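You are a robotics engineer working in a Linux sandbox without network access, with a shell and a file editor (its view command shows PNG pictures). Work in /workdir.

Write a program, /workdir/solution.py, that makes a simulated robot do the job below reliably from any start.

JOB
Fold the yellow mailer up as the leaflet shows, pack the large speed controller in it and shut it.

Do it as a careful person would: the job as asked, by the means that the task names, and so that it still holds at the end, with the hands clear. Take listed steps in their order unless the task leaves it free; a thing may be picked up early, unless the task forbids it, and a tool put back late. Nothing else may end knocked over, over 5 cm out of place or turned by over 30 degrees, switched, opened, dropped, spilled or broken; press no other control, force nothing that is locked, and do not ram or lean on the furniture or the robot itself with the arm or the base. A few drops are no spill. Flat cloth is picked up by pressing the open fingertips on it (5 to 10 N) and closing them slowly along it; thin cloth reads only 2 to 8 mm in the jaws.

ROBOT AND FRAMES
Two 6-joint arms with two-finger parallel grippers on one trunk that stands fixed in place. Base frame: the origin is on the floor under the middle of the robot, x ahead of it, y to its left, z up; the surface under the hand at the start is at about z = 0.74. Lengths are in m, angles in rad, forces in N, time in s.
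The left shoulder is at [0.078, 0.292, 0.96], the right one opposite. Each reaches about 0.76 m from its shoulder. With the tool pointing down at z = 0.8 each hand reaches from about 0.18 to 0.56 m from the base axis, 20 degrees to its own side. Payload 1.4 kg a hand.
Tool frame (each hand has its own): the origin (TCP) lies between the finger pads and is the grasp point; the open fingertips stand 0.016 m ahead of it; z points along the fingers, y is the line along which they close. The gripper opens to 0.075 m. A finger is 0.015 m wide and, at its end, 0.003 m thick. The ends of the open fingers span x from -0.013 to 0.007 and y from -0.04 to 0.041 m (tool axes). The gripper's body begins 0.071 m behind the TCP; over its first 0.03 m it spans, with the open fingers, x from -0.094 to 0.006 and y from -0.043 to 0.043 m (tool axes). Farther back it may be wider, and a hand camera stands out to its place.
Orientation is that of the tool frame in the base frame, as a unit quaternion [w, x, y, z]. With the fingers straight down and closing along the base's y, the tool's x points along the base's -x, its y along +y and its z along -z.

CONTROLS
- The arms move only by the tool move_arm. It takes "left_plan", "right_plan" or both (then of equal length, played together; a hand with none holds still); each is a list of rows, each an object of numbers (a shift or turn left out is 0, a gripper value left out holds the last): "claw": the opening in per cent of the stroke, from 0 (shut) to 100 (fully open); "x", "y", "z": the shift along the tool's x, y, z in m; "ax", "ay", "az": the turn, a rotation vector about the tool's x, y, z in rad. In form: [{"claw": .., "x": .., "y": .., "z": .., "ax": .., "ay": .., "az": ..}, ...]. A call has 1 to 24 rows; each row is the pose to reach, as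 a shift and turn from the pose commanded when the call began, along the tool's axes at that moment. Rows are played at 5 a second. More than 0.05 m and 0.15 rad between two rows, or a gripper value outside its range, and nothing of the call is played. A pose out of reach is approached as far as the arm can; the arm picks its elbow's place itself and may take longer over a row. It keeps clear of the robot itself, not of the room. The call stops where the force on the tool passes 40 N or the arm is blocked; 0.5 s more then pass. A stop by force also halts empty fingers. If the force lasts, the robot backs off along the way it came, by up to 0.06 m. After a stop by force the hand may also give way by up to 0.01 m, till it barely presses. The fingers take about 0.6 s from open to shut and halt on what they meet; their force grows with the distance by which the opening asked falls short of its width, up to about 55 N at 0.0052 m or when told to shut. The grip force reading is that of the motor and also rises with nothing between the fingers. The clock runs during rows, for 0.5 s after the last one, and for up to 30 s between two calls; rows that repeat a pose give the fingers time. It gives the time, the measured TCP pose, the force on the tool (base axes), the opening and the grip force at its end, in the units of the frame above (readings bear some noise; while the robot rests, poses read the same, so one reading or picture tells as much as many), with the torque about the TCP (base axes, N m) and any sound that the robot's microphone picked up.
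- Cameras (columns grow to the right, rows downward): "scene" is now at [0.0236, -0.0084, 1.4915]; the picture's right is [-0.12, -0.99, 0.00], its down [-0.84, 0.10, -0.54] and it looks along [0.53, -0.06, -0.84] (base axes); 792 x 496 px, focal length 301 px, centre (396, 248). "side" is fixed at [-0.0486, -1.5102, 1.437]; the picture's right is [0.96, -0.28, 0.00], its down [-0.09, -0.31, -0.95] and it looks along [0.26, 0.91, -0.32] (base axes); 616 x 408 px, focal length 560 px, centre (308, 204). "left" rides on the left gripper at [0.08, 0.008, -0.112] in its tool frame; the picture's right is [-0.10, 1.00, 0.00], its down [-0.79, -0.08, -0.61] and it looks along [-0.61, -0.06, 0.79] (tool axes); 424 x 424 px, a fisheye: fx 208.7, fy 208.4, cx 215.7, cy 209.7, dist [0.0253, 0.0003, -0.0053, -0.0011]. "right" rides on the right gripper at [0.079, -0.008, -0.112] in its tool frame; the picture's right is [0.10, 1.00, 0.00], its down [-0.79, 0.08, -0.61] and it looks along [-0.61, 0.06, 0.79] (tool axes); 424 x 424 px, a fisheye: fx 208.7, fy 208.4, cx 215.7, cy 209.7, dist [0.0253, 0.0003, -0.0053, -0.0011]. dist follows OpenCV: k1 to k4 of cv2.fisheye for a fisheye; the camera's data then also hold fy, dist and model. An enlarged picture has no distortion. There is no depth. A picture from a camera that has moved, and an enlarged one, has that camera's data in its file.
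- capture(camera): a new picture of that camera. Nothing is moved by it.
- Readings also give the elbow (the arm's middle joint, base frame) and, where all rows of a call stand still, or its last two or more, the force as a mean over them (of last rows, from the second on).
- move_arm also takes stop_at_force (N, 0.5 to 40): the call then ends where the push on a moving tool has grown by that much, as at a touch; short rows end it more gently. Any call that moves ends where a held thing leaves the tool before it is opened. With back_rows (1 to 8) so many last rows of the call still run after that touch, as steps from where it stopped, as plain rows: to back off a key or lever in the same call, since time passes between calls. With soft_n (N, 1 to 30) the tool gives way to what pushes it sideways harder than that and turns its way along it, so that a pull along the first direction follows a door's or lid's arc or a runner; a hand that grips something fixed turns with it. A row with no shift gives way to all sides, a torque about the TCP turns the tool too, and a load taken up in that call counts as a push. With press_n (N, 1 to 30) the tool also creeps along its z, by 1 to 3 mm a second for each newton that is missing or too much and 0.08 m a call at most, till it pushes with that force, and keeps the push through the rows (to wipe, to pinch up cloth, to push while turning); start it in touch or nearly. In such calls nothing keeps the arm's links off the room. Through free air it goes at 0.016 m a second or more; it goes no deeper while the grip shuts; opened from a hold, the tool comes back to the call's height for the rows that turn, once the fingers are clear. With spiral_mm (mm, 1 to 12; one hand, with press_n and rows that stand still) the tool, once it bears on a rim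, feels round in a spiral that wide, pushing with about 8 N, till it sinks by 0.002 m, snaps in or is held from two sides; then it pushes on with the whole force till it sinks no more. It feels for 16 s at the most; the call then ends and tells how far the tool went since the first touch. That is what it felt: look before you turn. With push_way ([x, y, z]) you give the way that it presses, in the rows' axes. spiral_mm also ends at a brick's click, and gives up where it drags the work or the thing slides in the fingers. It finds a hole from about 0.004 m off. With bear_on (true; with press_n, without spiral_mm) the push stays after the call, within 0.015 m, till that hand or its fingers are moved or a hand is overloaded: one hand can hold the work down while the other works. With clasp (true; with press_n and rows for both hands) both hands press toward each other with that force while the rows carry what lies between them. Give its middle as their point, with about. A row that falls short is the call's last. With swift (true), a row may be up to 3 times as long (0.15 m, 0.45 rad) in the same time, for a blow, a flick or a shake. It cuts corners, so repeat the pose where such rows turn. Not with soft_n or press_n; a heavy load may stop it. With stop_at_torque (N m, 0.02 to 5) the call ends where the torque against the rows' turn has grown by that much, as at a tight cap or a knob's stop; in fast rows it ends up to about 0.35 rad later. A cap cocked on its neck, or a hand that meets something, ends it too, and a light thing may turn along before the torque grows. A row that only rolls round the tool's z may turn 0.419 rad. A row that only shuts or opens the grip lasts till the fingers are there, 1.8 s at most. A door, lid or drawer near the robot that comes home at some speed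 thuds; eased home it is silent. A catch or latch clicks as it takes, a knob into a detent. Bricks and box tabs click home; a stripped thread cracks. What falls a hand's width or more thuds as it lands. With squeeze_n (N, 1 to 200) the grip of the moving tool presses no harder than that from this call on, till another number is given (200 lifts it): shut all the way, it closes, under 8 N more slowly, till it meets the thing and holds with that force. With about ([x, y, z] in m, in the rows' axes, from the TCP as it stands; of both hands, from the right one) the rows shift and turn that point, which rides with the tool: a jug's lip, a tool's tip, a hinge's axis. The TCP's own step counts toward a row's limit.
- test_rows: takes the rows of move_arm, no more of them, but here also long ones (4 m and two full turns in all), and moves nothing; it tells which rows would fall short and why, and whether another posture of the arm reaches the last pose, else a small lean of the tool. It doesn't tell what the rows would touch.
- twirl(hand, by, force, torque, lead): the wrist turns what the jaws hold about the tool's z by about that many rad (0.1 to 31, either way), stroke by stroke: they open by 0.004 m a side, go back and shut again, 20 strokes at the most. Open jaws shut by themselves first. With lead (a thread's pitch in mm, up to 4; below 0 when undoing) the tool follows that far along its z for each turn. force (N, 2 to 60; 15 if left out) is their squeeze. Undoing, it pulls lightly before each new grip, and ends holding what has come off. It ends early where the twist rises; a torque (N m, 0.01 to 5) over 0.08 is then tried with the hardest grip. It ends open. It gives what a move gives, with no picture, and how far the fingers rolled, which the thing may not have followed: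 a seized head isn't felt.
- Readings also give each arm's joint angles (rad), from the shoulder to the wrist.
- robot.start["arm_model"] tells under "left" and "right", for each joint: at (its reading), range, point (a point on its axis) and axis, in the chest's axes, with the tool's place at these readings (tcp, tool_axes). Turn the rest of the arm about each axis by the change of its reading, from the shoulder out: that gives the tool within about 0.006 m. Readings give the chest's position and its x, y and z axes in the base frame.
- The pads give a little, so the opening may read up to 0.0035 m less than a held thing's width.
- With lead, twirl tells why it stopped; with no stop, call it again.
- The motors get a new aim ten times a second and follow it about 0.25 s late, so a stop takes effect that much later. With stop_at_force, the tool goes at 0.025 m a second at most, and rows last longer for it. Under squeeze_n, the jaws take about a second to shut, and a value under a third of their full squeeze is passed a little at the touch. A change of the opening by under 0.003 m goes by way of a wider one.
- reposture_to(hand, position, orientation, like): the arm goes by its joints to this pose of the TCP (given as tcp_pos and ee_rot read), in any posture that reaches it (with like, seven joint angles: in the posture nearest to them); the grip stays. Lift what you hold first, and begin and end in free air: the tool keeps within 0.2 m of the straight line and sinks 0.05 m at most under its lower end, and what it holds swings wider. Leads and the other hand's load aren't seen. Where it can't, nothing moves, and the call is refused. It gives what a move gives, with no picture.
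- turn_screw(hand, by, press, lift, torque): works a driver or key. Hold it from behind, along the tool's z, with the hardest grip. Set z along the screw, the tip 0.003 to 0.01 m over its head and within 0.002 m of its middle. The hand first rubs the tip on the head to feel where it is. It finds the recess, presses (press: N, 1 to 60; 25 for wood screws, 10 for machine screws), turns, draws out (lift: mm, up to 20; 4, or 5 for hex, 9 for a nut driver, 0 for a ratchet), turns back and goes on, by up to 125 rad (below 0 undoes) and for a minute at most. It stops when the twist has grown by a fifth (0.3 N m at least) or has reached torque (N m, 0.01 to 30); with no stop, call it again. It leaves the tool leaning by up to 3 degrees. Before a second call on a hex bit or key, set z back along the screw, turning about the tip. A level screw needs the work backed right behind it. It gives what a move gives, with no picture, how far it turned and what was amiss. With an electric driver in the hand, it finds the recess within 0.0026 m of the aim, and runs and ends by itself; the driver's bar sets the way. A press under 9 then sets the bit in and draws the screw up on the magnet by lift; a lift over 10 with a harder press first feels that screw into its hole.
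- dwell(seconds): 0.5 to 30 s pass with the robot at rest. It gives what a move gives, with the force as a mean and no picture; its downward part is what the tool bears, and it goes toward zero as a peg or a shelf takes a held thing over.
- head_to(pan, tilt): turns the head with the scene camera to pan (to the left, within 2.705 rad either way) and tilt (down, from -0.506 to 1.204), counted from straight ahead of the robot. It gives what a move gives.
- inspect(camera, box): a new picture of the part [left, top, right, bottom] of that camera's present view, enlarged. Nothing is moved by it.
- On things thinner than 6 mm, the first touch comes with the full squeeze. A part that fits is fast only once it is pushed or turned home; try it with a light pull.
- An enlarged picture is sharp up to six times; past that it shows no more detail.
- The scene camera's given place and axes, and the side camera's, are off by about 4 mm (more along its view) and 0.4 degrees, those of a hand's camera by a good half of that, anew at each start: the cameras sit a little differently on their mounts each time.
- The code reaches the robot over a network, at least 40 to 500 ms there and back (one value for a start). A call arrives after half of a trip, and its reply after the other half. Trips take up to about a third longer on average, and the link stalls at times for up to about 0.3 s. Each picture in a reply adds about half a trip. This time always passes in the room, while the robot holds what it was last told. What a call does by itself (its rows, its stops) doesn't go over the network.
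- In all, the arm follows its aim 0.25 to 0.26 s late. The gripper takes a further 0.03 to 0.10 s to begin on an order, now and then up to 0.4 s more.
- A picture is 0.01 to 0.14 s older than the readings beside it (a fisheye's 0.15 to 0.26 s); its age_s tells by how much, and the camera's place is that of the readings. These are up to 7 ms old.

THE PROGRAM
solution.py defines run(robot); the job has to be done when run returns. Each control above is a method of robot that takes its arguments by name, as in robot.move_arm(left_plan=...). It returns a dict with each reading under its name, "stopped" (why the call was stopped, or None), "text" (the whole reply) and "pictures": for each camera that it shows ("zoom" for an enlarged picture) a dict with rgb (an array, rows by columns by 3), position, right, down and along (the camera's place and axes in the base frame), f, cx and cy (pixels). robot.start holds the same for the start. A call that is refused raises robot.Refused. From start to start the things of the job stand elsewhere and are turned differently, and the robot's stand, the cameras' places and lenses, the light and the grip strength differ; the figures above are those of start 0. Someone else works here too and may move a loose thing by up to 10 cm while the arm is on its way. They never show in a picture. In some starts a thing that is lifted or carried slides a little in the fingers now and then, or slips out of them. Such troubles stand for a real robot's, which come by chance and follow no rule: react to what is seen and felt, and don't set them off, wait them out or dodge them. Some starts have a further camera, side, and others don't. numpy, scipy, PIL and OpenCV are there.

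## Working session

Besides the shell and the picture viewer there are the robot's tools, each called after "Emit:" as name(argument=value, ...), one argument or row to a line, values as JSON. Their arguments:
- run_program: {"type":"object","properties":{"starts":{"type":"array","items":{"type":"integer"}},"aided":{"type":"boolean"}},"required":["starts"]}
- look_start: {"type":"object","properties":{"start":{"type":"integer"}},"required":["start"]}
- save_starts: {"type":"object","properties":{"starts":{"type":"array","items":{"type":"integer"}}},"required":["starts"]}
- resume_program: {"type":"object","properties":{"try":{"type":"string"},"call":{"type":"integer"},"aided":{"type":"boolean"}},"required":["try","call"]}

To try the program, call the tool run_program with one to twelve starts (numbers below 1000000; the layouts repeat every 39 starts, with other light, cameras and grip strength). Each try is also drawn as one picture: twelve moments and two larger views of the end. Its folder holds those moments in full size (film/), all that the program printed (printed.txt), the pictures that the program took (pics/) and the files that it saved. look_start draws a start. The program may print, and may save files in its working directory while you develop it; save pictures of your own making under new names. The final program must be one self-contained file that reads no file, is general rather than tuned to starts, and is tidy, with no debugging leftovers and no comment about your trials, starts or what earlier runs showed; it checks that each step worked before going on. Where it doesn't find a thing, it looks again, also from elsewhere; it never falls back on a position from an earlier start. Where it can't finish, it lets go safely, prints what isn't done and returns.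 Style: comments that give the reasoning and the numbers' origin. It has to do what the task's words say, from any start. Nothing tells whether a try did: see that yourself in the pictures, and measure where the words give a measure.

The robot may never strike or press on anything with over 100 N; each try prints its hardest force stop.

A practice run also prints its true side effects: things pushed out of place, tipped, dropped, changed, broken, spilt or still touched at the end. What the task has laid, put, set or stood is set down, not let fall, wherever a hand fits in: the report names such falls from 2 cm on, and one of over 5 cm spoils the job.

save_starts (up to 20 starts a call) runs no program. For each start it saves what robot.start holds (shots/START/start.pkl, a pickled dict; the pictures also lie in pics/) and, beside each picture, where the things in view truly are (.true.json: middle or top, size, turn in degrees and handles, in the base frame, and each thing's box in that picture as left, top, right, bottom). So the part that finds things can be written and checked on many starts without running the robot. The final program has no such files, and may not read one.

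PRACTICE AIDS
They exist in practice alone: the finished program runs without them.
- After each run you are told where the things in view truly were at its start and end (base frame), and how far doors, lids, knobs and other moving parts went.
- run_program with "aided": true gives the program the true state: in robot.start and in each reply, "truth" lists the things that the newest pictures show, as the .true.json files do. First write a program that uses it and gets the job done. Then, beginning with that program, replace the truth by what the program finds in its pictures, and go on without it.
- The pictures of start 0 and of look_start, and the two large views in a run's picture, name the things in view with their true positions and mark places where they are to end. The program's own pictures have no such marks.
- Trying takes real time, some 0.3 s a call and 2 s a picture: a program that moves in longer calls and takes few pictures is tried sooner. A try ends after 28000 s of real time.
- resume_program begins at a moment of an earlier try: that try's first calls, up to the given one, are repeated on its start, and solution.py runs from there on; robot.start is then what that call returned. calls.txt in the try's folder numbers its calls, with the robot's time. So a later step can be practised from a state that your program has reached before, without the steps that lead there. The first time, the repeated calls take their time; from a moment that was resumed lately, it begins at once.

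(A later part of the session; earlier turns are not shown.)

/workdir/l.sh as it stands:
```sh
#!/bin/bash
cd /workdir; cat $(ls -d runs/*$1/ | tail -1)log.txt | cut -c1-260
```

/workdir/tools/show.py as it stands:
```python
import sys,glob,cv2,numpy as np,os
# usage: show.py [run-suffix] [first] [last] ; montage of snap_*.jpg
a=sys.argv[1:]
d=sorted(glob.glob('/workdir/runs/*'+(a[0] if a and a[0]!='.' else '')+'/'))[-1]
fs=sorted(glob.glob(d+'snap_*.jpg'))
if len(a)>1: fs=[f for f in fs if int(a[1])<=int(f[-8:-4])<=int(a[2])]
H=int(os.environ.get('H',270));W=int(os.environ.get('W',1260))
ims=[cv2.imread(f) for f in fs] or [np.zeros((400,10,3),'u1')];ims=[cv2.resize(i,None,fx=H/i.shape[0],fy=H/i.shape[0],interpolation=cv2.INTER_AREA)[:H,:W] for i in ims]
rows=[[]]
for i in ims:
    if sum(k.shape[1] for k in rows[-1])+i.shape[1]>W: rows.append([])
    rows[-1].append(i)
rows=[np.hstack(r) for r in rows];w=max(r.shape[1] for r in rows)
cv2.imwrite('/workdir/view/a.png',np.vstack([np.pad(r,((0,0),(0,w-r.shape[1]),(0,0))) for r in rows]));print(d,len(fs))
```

```bash
cd /workdir; ./l.sh; H=250 python3 tools/show.py
```

```text
187 ready L[-111.0,75.8,14.9]f[-1,1,2] R[35.6,1.8,8.5]f[-1,1,14] m[1,1,1] 0 t0 B=82 F=81 lI=6 lbe=77 lfe=88 rbe=77 rfe=85
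188 lag[-3 -3 -3] L[-48.6,30.9,12.0]f[-2,-4,2] m[1,1,1] 0 t0 B=80 F=82 lbe=150
190 rest L[-150.3,20.4,20.0]f[1,0,-2] m[1,1,1] 0 t0 F=80 lbe=87 lfe=82 rw=-6
197 ready L[-38.3,2.1,8.1]f[2,0,15] R[113.1,75.3,13.6]f[2,-2,3] m[1,1,1] 0 t0 rI=8
198 lag[ 3 -2 -4] R[48.7,31.7,11.3]f[3,-4,2] m[1,1,1] 0 t0 B=79 rbe=157
200 rest R[151.1,20.5,20.2]f[-3,2,-3] m[1,1,1] 0 t0 rbe=90 rfe=84
209 nb L[-35.6,-19.7,6.3]f[0,0,19] R[67.5,60.1,34.5]f[-1,7,-2] m[1,0,1] 0 t0 B=87 rw=-4.7
210  R[70.6,-88.1,28.8]f[5,-2,4] m[1,0,1] 0 t0 B=86
211 nf R[71.6,-78.3,28.7]f[4,-6,4] m[0,1,1] 0 t0 F=93
212  R[150.0,-83.8,47.5]f[-2,2,-2] m[0,1,1] 0 t0 F=88
218 under R[169.6,-27.5,23.0]f[1,0,-3]w45 g0 m[0,1,1] 0 t0 rI=12 rO=1.5 rT=1.6
219 up R[73.2,-28.3,117.2]f[4,-4,1]w45 g0 m[0,1,1] 0 t0 F=87 rI=18 rO=78 rT=7 rfe=88
220 rest R[168.2,-28.7,115.4]f[-2,-1,-4]w44 g0 m[0,1,1] 0 t0 rI=11 rT=1.4 rfe=85
222 90 lag[-1.3  1.  -0. ] L[-36.8,-18.0,6.6]f[0,-1,20] R[110.9,-17.0,82.7]f[3,-3,-1]w55 g0 m[0,1,1] 0 t0 rI=14 rO=87 rT=3.9 rfe=89
223 150 lag[-8.9  1.1 -1.4] R[71.1,-17.1,70.5]f[1,0,4]w45 g0 m[0,1,1] 0 t0 rI=28 rO=90 rT=42 rfe=90
224 180 lag[-1.2 -3.8 -8.6] R[75.5,-21.9,48.5]f[0,1,4]w51 g0 m[0,1,1] 0 t0 rI=26 rO=82 rT=87 rfe=88
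225 210 lag[-3.1 -5.7 -6.3] R[67.0,-24.1,36.7]f[2,0,4]w35 g1 m[0,1,1] 0 t0 rI=29 rO=88 rT=98 rbe=89
226 240 lag[-1.6 -4.8 -2.1] R[71.7,-23.6,30.9]f[4,-3,1]w27 g0 m[0,1,1] 0 t0 rI=50 rO=89 rfe=89
227 268 lag[-4.1 -3.8  2.8] R[75.4,-22.8,30.5]f[1,2,2]w18 g54 m[0,1,1] 0 t0 rI=62
229 pinch R[75.6,-23.9,30.4]f[10,-3,5]w18 g51 m[0,1,1] 0 t0 rI=67 rT=93
231 off L[-38.2,-14.4,85.7]f[1,0,-3] R[75.5,-20.5,98.7]f[1,0,-3]w33 g0 m[0,1,1] 0 t0 rI=35 rO=51 rT=55 rfe=85
234 snap right L[-166.4,-24.2,106.2]f[0,3,-1] R[211.8,-26.6,117.5]f[-4,3,0]w33 g0 m[1,1,1] 0 t0 
242 under L[-170.5,-27.7,22.2]f[-3,2,-3]w45 g1 R[34.6,-19.1,7.3]f[-2,1,16] m[-2,2,1] -1 t0 lI=10 lO=2.8 lT=2.1 rI=36 rO=42 rT=59
243 up L[-75.2,-30.0,113.4]f[-1,2,-2]w45 g1 m[-2,2,1] -1 t0 F=85 lI=15 lO=79 lT=7 lbe=88 lfe=88
244 rest L[-169.1,-29.4,113.9]f[2,-2,0]w45 g0 m[-2,2,1] -1 t0 lI=9 lT=1.3
246 90 lag[ 0.5 -0.8 -1.3] L[-111.7,-18.8,81.4]f[-3,-3,0]w55 g0 R[35.9,-17.9,7.3]f[-1,0,17] m[-1,2,1] -1 t0 lI=12 lO=88 lT=4.3 lbe=89 lfe=89
247 150 lag[ 3.2 -2.8 -3.5] L[-76.8,-21.0,68.4]f[-2,1,4]w45 g0 m[-1,2,1] -1 t0 lI=23 lO=90 lT=46 lbe=90 lfe=90
248 180 lag[ 3.1 -2.5 -4.5] L[-73.7,-20.6,52.5]f[-1,1,3]w52 g0 m[-1,2,1] -1 t0 lI=22 lT=75
249 210 lag[ 2.6 -4.1 -2.2] L[-67.5,-22.5,40.8]f[-1,2,5]w36 g0 m[-1,2,1] -1 t0 lI=23 lT=95
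  !! 250 ['stopped in row 4 (left hand): the held thing left the tool; the commanded pose is now the measured one']
250 stop L[-72.9,-21.6,35.9]f[4,2,0]w27 g1 R[38.1,-18.4,5.9]f[1,-2,7] m[-1,2,1] -1 t0 lI=44 lT=96 lbe=90 lfe=90
251 240 lag[ 1.  -2.8  1.6] L[-72.3,-21.7,34.6]f[-3,-2,5]w26 g3 R[34.7,-19.4,6.8]f[1,-3,20] m[-1,2,1] -1 t0 F=86 lI=46
252 268 lag[ 2.8 -2.6  6. ] L[-76.7,-21.6,33.7]f[-8,-2,11]w16 g49 R[35.2,-20.6,5.3]f[1,1,21] m[-1,2,1] -1 t0 lI=63 lO=89 lT=97
254 pinch L[-76.4,-21.3,34.0]f[-9,-3,8]w16 g48 m[-1,2,1] -1 t0 lI=65 lT=95
256 off L[-77.9,-22.2,99.1]f[1,-1,-3]w34 g0 R[37.6,-16.4,81.7]f[0,0,-3] m[-1,2,1] -1 t0 lI=35 lO=51 lT=56 lfe=88 rI=35 rT=55
259 snap left L[-208.8,-32.2,115.4]f[1,3,0]w34 g0 R[171.0,-26.8,99.5]f[-3,4,-1] m[1,2,1] 0 t0 lbe=87 rO=40 rT=54
/workdir/runs/046_start28/ 2
```

View /workdir/view/a.png

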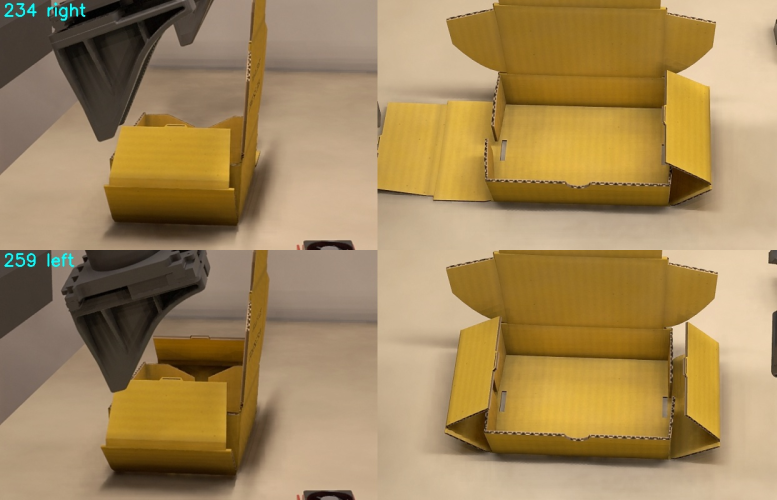

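```bash
cd /workdir; ls; cat b.sh l.sh; wc -l src/* dev/* exp/* tools/*.py; cat exp/p1.py
```

```text
__pycache__
b.sh
dev
exp
l.sh
pics
runs
shots
solution.py
src
start0
tools
view
#!/bin/bash
# build a development solution.py; the experiment comes on stdin
cd /workdir; cat src/*.py dev/dev.py - > solution.py; python3 -m py_compile solution.py
#!/bin/bash
cd /workdir; cat $(ls -d runs/*$1/ | tail -1)log.txt | cut -c1-260
    340 src/10_core.py
    186 src/20_vision.py
     42 src/30_mailer.py
     99 src/40_job.py
     96 dev/dev.py
     41 exp/base0.py
   6489 exp/cal6.pkl
     31 exp/e1.py
     41 exp/e2.py
     33 exp/e3.py
     14 exp/e3b.py
    114 exp/keep.pkl
    137 exp/keepAB.pkl
     27 exp/keepout.py
     15 exp/keepout2.py
     35 exp/keepout3.py
     30 exp/kin.py
    145 exp/p1.py
     48 exp/vis0.py
     16 tools/cal6.py
     38 tools/cal6b.py
     29 tools/cal6c.py
     55 tools/dry.py
     42 tools/geom.py
      5 tools/lib.py
     12 tools/load6.py
     15 tools/montage.py
     27 tools/outline.py
     21 tools/plan.py
     16 tools/reach.py
     13 tools/rect.py
     14 tools/show.py
     12 tools/tops.py
   8278 total
def pry(j,h,H,u,L,cam,sq=15,P=24,angs=(15,30),claw=100,side=(0,0)):
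    H=np.array(H,float);u=np.array(u,float)
    hd=lambda l:turn(np.cross(u,Z),l)@hand(cam,side)
    M=H+u*(L+5-claw*.375)
    j.press(P,within=1.2,**{h:j.at(M+Z*3,hd(-3),claw)});j.tell('land %s'%M)
    j.options=dict(squeeze_n=sq)
    j.move(20,**{h:j.at(M+Z*3,hd(-3),40,push=(0,0,-P))});j.wait(1);j.tell()
    w=j.arms[h].width*1000;d=w-L
    for a in angs:
        c,s=np.cos(np.radians(a)),np.sin(np.radians(a))
        A=H-u*d+Z*3.5;B=H+u*L*c+Z*(1+L*s);lean=np.degrees(np.arctan2(B[2]-A[2],(B-A)@u))
        j.move(25,**{h:j.at((A+B)/2,hd(lean),push=(0,0,-P))});j.tell(a)
    j.lift(h,claw=100);j.tell('off')
def polar(c,r,a,off,u):
    a=np.radians(a);u=np.array(u,float)
    return np.array(c,float)+u*(r*np.cos(a)+off*np.sin(a))+Z*(r*np.sin(a)-off*np.cos(a))
def normal(a,u): return polar((0,0,0),0,a,-1,u)
def lever(j,h,H,u,L,cam,rest,top=28,P=22,sq=15):
    H=np.array(H,float);u=np.array(u,float)
    c,s=np.cos(np.radians(rest)),np.sin(np.radians(rest))
    d=min(70-L*c-5*s,50);up=L*s
    def goal(lean,w,claw,P):
        R=turn(np.cross(u,Z),lean)@hand(cam)
        return j.at(polar(H-u*d+Z*4.5,w/2,lean,0,u),R,claw,(0,0,-P))
    def width(lean):
        l=np.radians(lean);return d*np.cos(l)+np.sqrt(max(L*L-(up+1.5+d*np.sin(l))**2,0))
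    j.press(P,within=1.5,above=30+L*s,**{h:goal(-3,75,100,0)});j.tell('land d=%.0f'%d)
    if rest<48:
        j.options=dict(squeeze_n=sq)
        j.move(20,**{h:goal(-3,width(-3),10,P)});j.wait(.5);j.tell('w %.0f'%width(-3))
        j.move(25,**{h:[goal(l,width(l),10,P) for l in np.linspace(0,top,4)[1:]]});j.tell('w %.0f'%width(top))
    else:
        j.options=dict(squeeze_n=200)
        path=[(l,min(75,d*np.cos(np.radians(l))+L*np.cos(np.radians(a-l))+1.5)) for l,a in((0,60),(8,72),(16,85),(23,97),(30,110),(30,120))]
        path+=[(30,w) for w in np.linspace(path[-1][1],9,6)[1:]]
        for part in(path[:4],path[4:8],path[8:]): j.move(40,**{h:[goal(l,w,w/.75,P) for l,w in part]});j.tell()
        j.wait(3);j.snap('sq',('side',),at=H,rad=.1)
    w=j.arms[h].width*1000
    j.move(60,**{h:[goal(top,x,x/.75,P/2) for x in np.linspace(w,75,4)[1:]]})
    j.lift(h,by=65);j.tell('off');j.tplace()
OTHER=dict(left='right',right='left')
def holder(j,h,f=(0,0,0),P=16,x=18): return j.at((SIDE[h]*x,-12,6.5),hand(270+90*SIDE[h],(SIDE[h]*35,-8)),0,(-f[0],-f[1],-P))
def mir(h,b,lx,ly): return hand(270+SIDE[h]*(b-270),(SIDE[h]*lx,ly))
def drag(j,h,x,y):
    j.press(8,above=70,**{h:j.at((SIDE[h]*20,-12,5),mir(h,360,25,-18),0)})
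    d=np.array([x-j.place.x,y-j.place.y,0]);g=j.arms[h].goal;SKIP[:]=list(PANELS)[2:]
    j.move(30,**{h:[g.but(d*.2,push=g.push+unit(d)*4),g.but(d+unit(d)*.01,push=g.push+unit(d)*5)]});j.lift(h,by=20);j.tplace(x,y,-90);j.tell('dragged');SKIP[:]=[]
def ready(j,*hs): j.swing(**{h:j.at((SIDE[h]*230,-30,120),mir(h,360,25,-10),0) for h in hs or HANDS})
def holder2(j,h,f=(0,0,0),P=20): return j.at((SIDE[h]*38,-16,5.5),mir(h,270,12,-18),0,(-f[0],-f[1],-P))
def spatula(j,h):
    s=SIDE[h];u=s*X;R=mir(h,270,45,-19);y=-27;H=(s*83.3,y,1.5)
    g=lambda p,f=(0,0,0):j.at(np.array(p,float),R,60,f,finger=u)
    j.swing(**{h:g((s*207,y,40))});j.move(60,True,**{h:g((s*207,y,8))});j.settle(h)
    j.move(30,**{h:[g((s*196,y,8)),g((s*180,y,11))]});j.tell('under')
    j.move(60,**{h:[g(polar(H,95,a,3,u),2*normal(a,u)) for a in(15,30,45,60,75,85)]});j.tell('up')
    j.move(80,**{h:[g(polar(H,100,60,3,u)),g(polar(H,140,45,3,u))]});j.tell('rest')
def roll_goal(j,h,phi,r=27,y=-19,k=1):
    s=SIDE[h];u=s*X
    if phi<=90: p=polar((s*83.3,y,1.5),59.8+r,phi,2,u)
    else: p=polar(polar((s*83.3,y,54.5),6.8,45+phi/2,0,u),r,phi,np.interp(phi,(180,270),(3,1.5)),u)
    lean=np.interp(phi,(40,90,215,255),(20,12,12,0))
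    w=np.interp(phi,(40,90),(0,55)) if phi<=90 else min(55,(np.interp(phi,(180,215),(102,85))-s*p[0])/np.cos(np.radians(lean)))
    f=normal(min(phi,170),u)*np.interp(phi,(40,90,115,180,215,270),(0,1,4,7,6,1.5))*k
    if phi>170: f[0]=-s*np.interp(phi,(170,225),(1.4,3))
    return j.at(p,mir(h,270,lean,-20),w/.75,f,finger=-u),holder2(j,OTHER[h],f*.6)
def roll(j,h,steps,snap=()):
    for S in steps:
        G=[roll_goal(j,h,a) for a in S]
        try: j.move(40,**{h:[g[0] for g in G],OTHER[h]:[g[1] for g in G]})
        except Failed as e:
            if 'held thing' not in str(e): raise
            j.tell('stop');j.move(40,**{h:G[-1][0],OTHER[h]:G[-1][1]})
        lab='%d lag%s'%(S[-1],(j.arms[h].pose()[0]-j.arms[h].goal.p)@j.place.R*1000)
        j.snap(lab,('scene',),at=(70*SIDE[h],0,40),rad=.1) if S[-1] in snap else j.tell(lab)

def lag(j,h): return 'lag%s'%np.round((j.arms[h].pose()[0]-j.arms[h].goal.p)@j.place.R*1000).astype(int)
def tip(j,h): return j.place.to_mailer(j.arms[h].pose()[0])
def crease(j,h,H,u,R,r=42):
    for a,F in((145,10),(150,14),(153,17),(155,20),(157,23),(159,26)):
        j.move(40,**{h:j.at(polar(H,r,a,5,u),R,0,F*unit(normal(a,u)-Z))})
        d=tip(j,h)-H;got=np.degrees(np.arctan2(d[2],d@u)+np.arcsin(6/np.hypot(d[2],d@u)));j.tell('crease %.0f'%got)
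        if got>145: break
    F*=.8;j.move(**{h:j.at(polar(H,r,a,5,u),R,0,F*unit(normal(a,u)-Z))});j.wait(4);j.tell('held')
    j.move(50,**{h:[j.at(polar(H,r,a,5,u),R,0,k*F*unit(normal(a,u)-Z)) for a,k in((148,.6),(138,.2),(120,0),(105,0))]})
def front_sweep(j):
    hold=lambda f,P=22:j.at((50,22,6),mir('right',360,35,-5),0,(0,-f[1]*.6,-P))
    j.press(22,right=hold([0,0],0));H=np.array([-42,-51.5,1.5]);R=mir('left',360,30,-5);SKIP[:]=['front']
    j.swing(left=j.at((-42,-100,90),R,0));j.move(80,left=j.at((-42,-100,36),R,0))
    F=[(a,k*unit(normal(a,-Y)-Z*.6)) for a,k in((90,3),(105,5),(120,7),(135,8))]
    j.move(40,left=[j.at(polar(H,42,a,5,-Y),R,0,f) for a,f in F],right=[hold(f) for a,f in F]);j.tell()
    crease(j,'left',H,-Y,R);j.move(left=j.at((-42,-72,45),R,0));j.lift('left','right',by=70);ready(j,'left');ANG.update({'front':88,'left front ear':-20,'right front ear':-20});j.tell('front')
def back_sweep(j):
    j.press(16,above=65,right=j.at((30,5,6),mir('right',360,28,-14),0));SKIP[:]=['flap','lid']
    H=lambda a:np.array([np.interp(a,(90,125),(-48,-25)),51.5,1.5]);RB=lambda a:mir('left',270,np.interp(a,(100,135),(45,20)),np.interp(a,(20,70),(-20,0)))
    def back(a,r=163,M=.2,slide=0): return j.at(polar(H(a),r,a,5,Y),RB(a),0,M/r/MM*(normal(a,Y)-slide*polar((0,0,0),1,a,0,Y)))
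    j.swing(left=j.at((-95,217,60),RB(0),0));j.move(60,True,left=j.at((-85,217,9),RB(0),0));j.settle('left')
    j.move(30,left=[j.at(p,RB(0),0) for p in((-66,217,9),(-50,214,22))]);j.tell('under');SKIP[:]=['flap','lid','left wing']
    j.move(70,left=[back(a) for a in range(15,91,15)]);j.tell('90 '+lag(j,'left'))
    j.move(100,left=[back(a,M=0) for a in(75,60,45)]);ANG.update(back=40,lid=8);j.lift('right',by=70);j.tell('rest')
    j.press(22,above=60,right=j.at((174,0,6.5),mir('right',360,38,0),90));SKIP[:]=['flap','lid','left wing','back']
    for S in(((60,163,.1),(75,163),(90,158,.25,.5)),((105,135,.3,1),(120,110,.3,1)),((130,85,.3,1),(135,62,.3,1),(138,44,.3,1))):
        j.move(60,left=[back(*a) for a in S]);j.tell(lag(j,'left'))
    crease(j,'left',H(140),Y,RB(140));j.snap('b',('side',),at=(0,0,60),rad=.17)
    ANG.update({'back':88,'lid':8,'left back ear':-20,'right back ear':-20})
    j.move(70,left=[j.at((-40,62,47),mir('left',270,35,3),0),j.at((-70,85,60),mir('left',270,45,3),0),j.at((-170,85,100),mir('left',270,45,0),0)]);SKIP[:]=[];j.lift('right');ready(j);j.tell('back')
def poke(j,h,sy):
    top=162 if sy>0 else 146
    s=SIDE[h];R=lambda e:mir(h,*[np.interp(e,(-30,0,50,100),k) for k in((386,388,388,365),(50,48,42,34),(-30,-26,-24,-20))]) if sy>0 else mir(h,*[np.interp(e,(0,50,100),k) for k in((370,372,365),(44,45,42),(-20,-16,0))]);name=f"{h} {'back' if sy>0 else 'front'} ear";SKIP[:]=[name]
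    def g(e,k=1,r=38,off=7,x=0):
        c,n=np.cos(np.radians(e)),np.sin(np.radians(e))
        d=np.array([s*c,-sy*n,0]);out=np.array([s*n,sy*c,0]);f=-out*k*np.interp(e,(-25,0,60,110),(0,1.6,1.6,1.2))-Z*k*np.interp(e,(60,120),(0,1.2))
        return j.at(np.array([s*(80+x),sy*52,np.interp(e,(-30,0,50,90,140),(15,13,18,20,15))])+r*d+off*out,R(e),0,f)
    j.swing(**{h:g(0,0,x=35).but(Z*.03,R=g(-30).R)})
    j.move(80,True,**{h:[g(-30,0,x=35),g(-30,0,x=3)]});j.tell('ready')
    j.move(45,**{h:[g(e) for e in np.linspace(-15,top,11)]});j.tell(lag(j,h));j.wait(2)
    j.move(70,**{h:[g(e,0) for e in np.linspace(top-15,75,4)]+[g(70,0,x=50)]});j.tell('rest');ANG[name]=82
def ears(j,h):
    o=OTHER[h];j.press(14,above=65,**{o:j.at((SIDE[o]*39,5,6),mir(o,360,30,-14),0)})
    poke(j,h,1);poke(j,h,-1);j.lift(o,by=70);SKIP[:]=[];ready(j);j.tplace()

def shift(j,x,y,yaw,P=6):
    G=lambda pl,f={}:{h:Goal(pl.to_base((SIDE[h]*118,-10,6)),pl.R@mir(h,360,35,-8),0,f.get(h,(0,0,0))) for h in HANDS}
    a,t=G(j.place),Place(x,y,yaw);j.press(P,**a);b=G(t)
    f={h:unit(b[h].p-a[h].p)*P*.5-Z*P for h in HANDS};a,b=G(j.place,f),G(t,f);SKIP[:]=list(PANELS)[2:]
    j.move(30,**{h:[a[h],b[h]] for h in HANDS});j.lift(*HANDS);j.tplace(x,y,yaw);SKIP[:]=[];log('shifted',j.place.x,j.place.y,j.place.yaw)
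def nudge(j,h):
    s=SIDE[h];R=mir(h,270,45,0);SKIP[:]=['back','front',h+' back ear',h+' front ear']
    g=lambda x,y,z,f=0:j.at((s*x,y,z),mir(h,270,45,8*(y>0)),0,(0,f,0))
    j.swing(**{h:g(160,75,60)})
    j.move(80,True,**{h:g(66,75,34)});j.move(30,**{h:g(66,55,34,-1)});j.tell('nb')
    j.move(100,True,**{h:[g(66,75,34),g(150,75,45),g(150,-85,40),g(66,-85,30)]});j.tell()
    j.move(30,**{h:g(66,-72,30,1)});j.tell('nf')
    j.move(100,**{h:[g(66,-85,30),g(150,-85,45)]});j.tell()
def side(j,h,snap=(),first=True):
    o=OTHER[h];s=SIDE[h];SKIP[:]=[]
    j.swing(**{o:holder2(j,o,P=0).but(j.place.R@[-s*.12,-.01,.09])})
    j.press(20,above=70,**{o:holder2(j,o,P=0)})
    if first: nudge(j,h)
    SKIP[:]=[h+' '+k for k in('inner','top','outer','front ear','back ear')]
    spatula(j,h);j.options=dict(squeeze_n=200)
    g=roll_goal(j,h,28)[0];j.move(80,**{h:[g.but(j.place.R@[s*.04,0,.01]),g]})
    roll(j,h,((45,60,75,90),(105,120,135,150),(165,180),(195,210),(225,240),(255,268)),snap=snap)
    j.move(**{h:j.arms[h].goal.but(claw=6)});j.wait(1);j.tell('pinch')
    j.lift(h,by=70,claw=45);j.lift(o,by=80);j.tell('off');ANG.update({h+' '+k:90 for k in('inner','top','outer')})
    j.move(120,**{k:j.arms[k].goal.but(j.place.R@[SIDE[k]*.13,-.01,.02]) for k in HANDS});j.tplace()
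```

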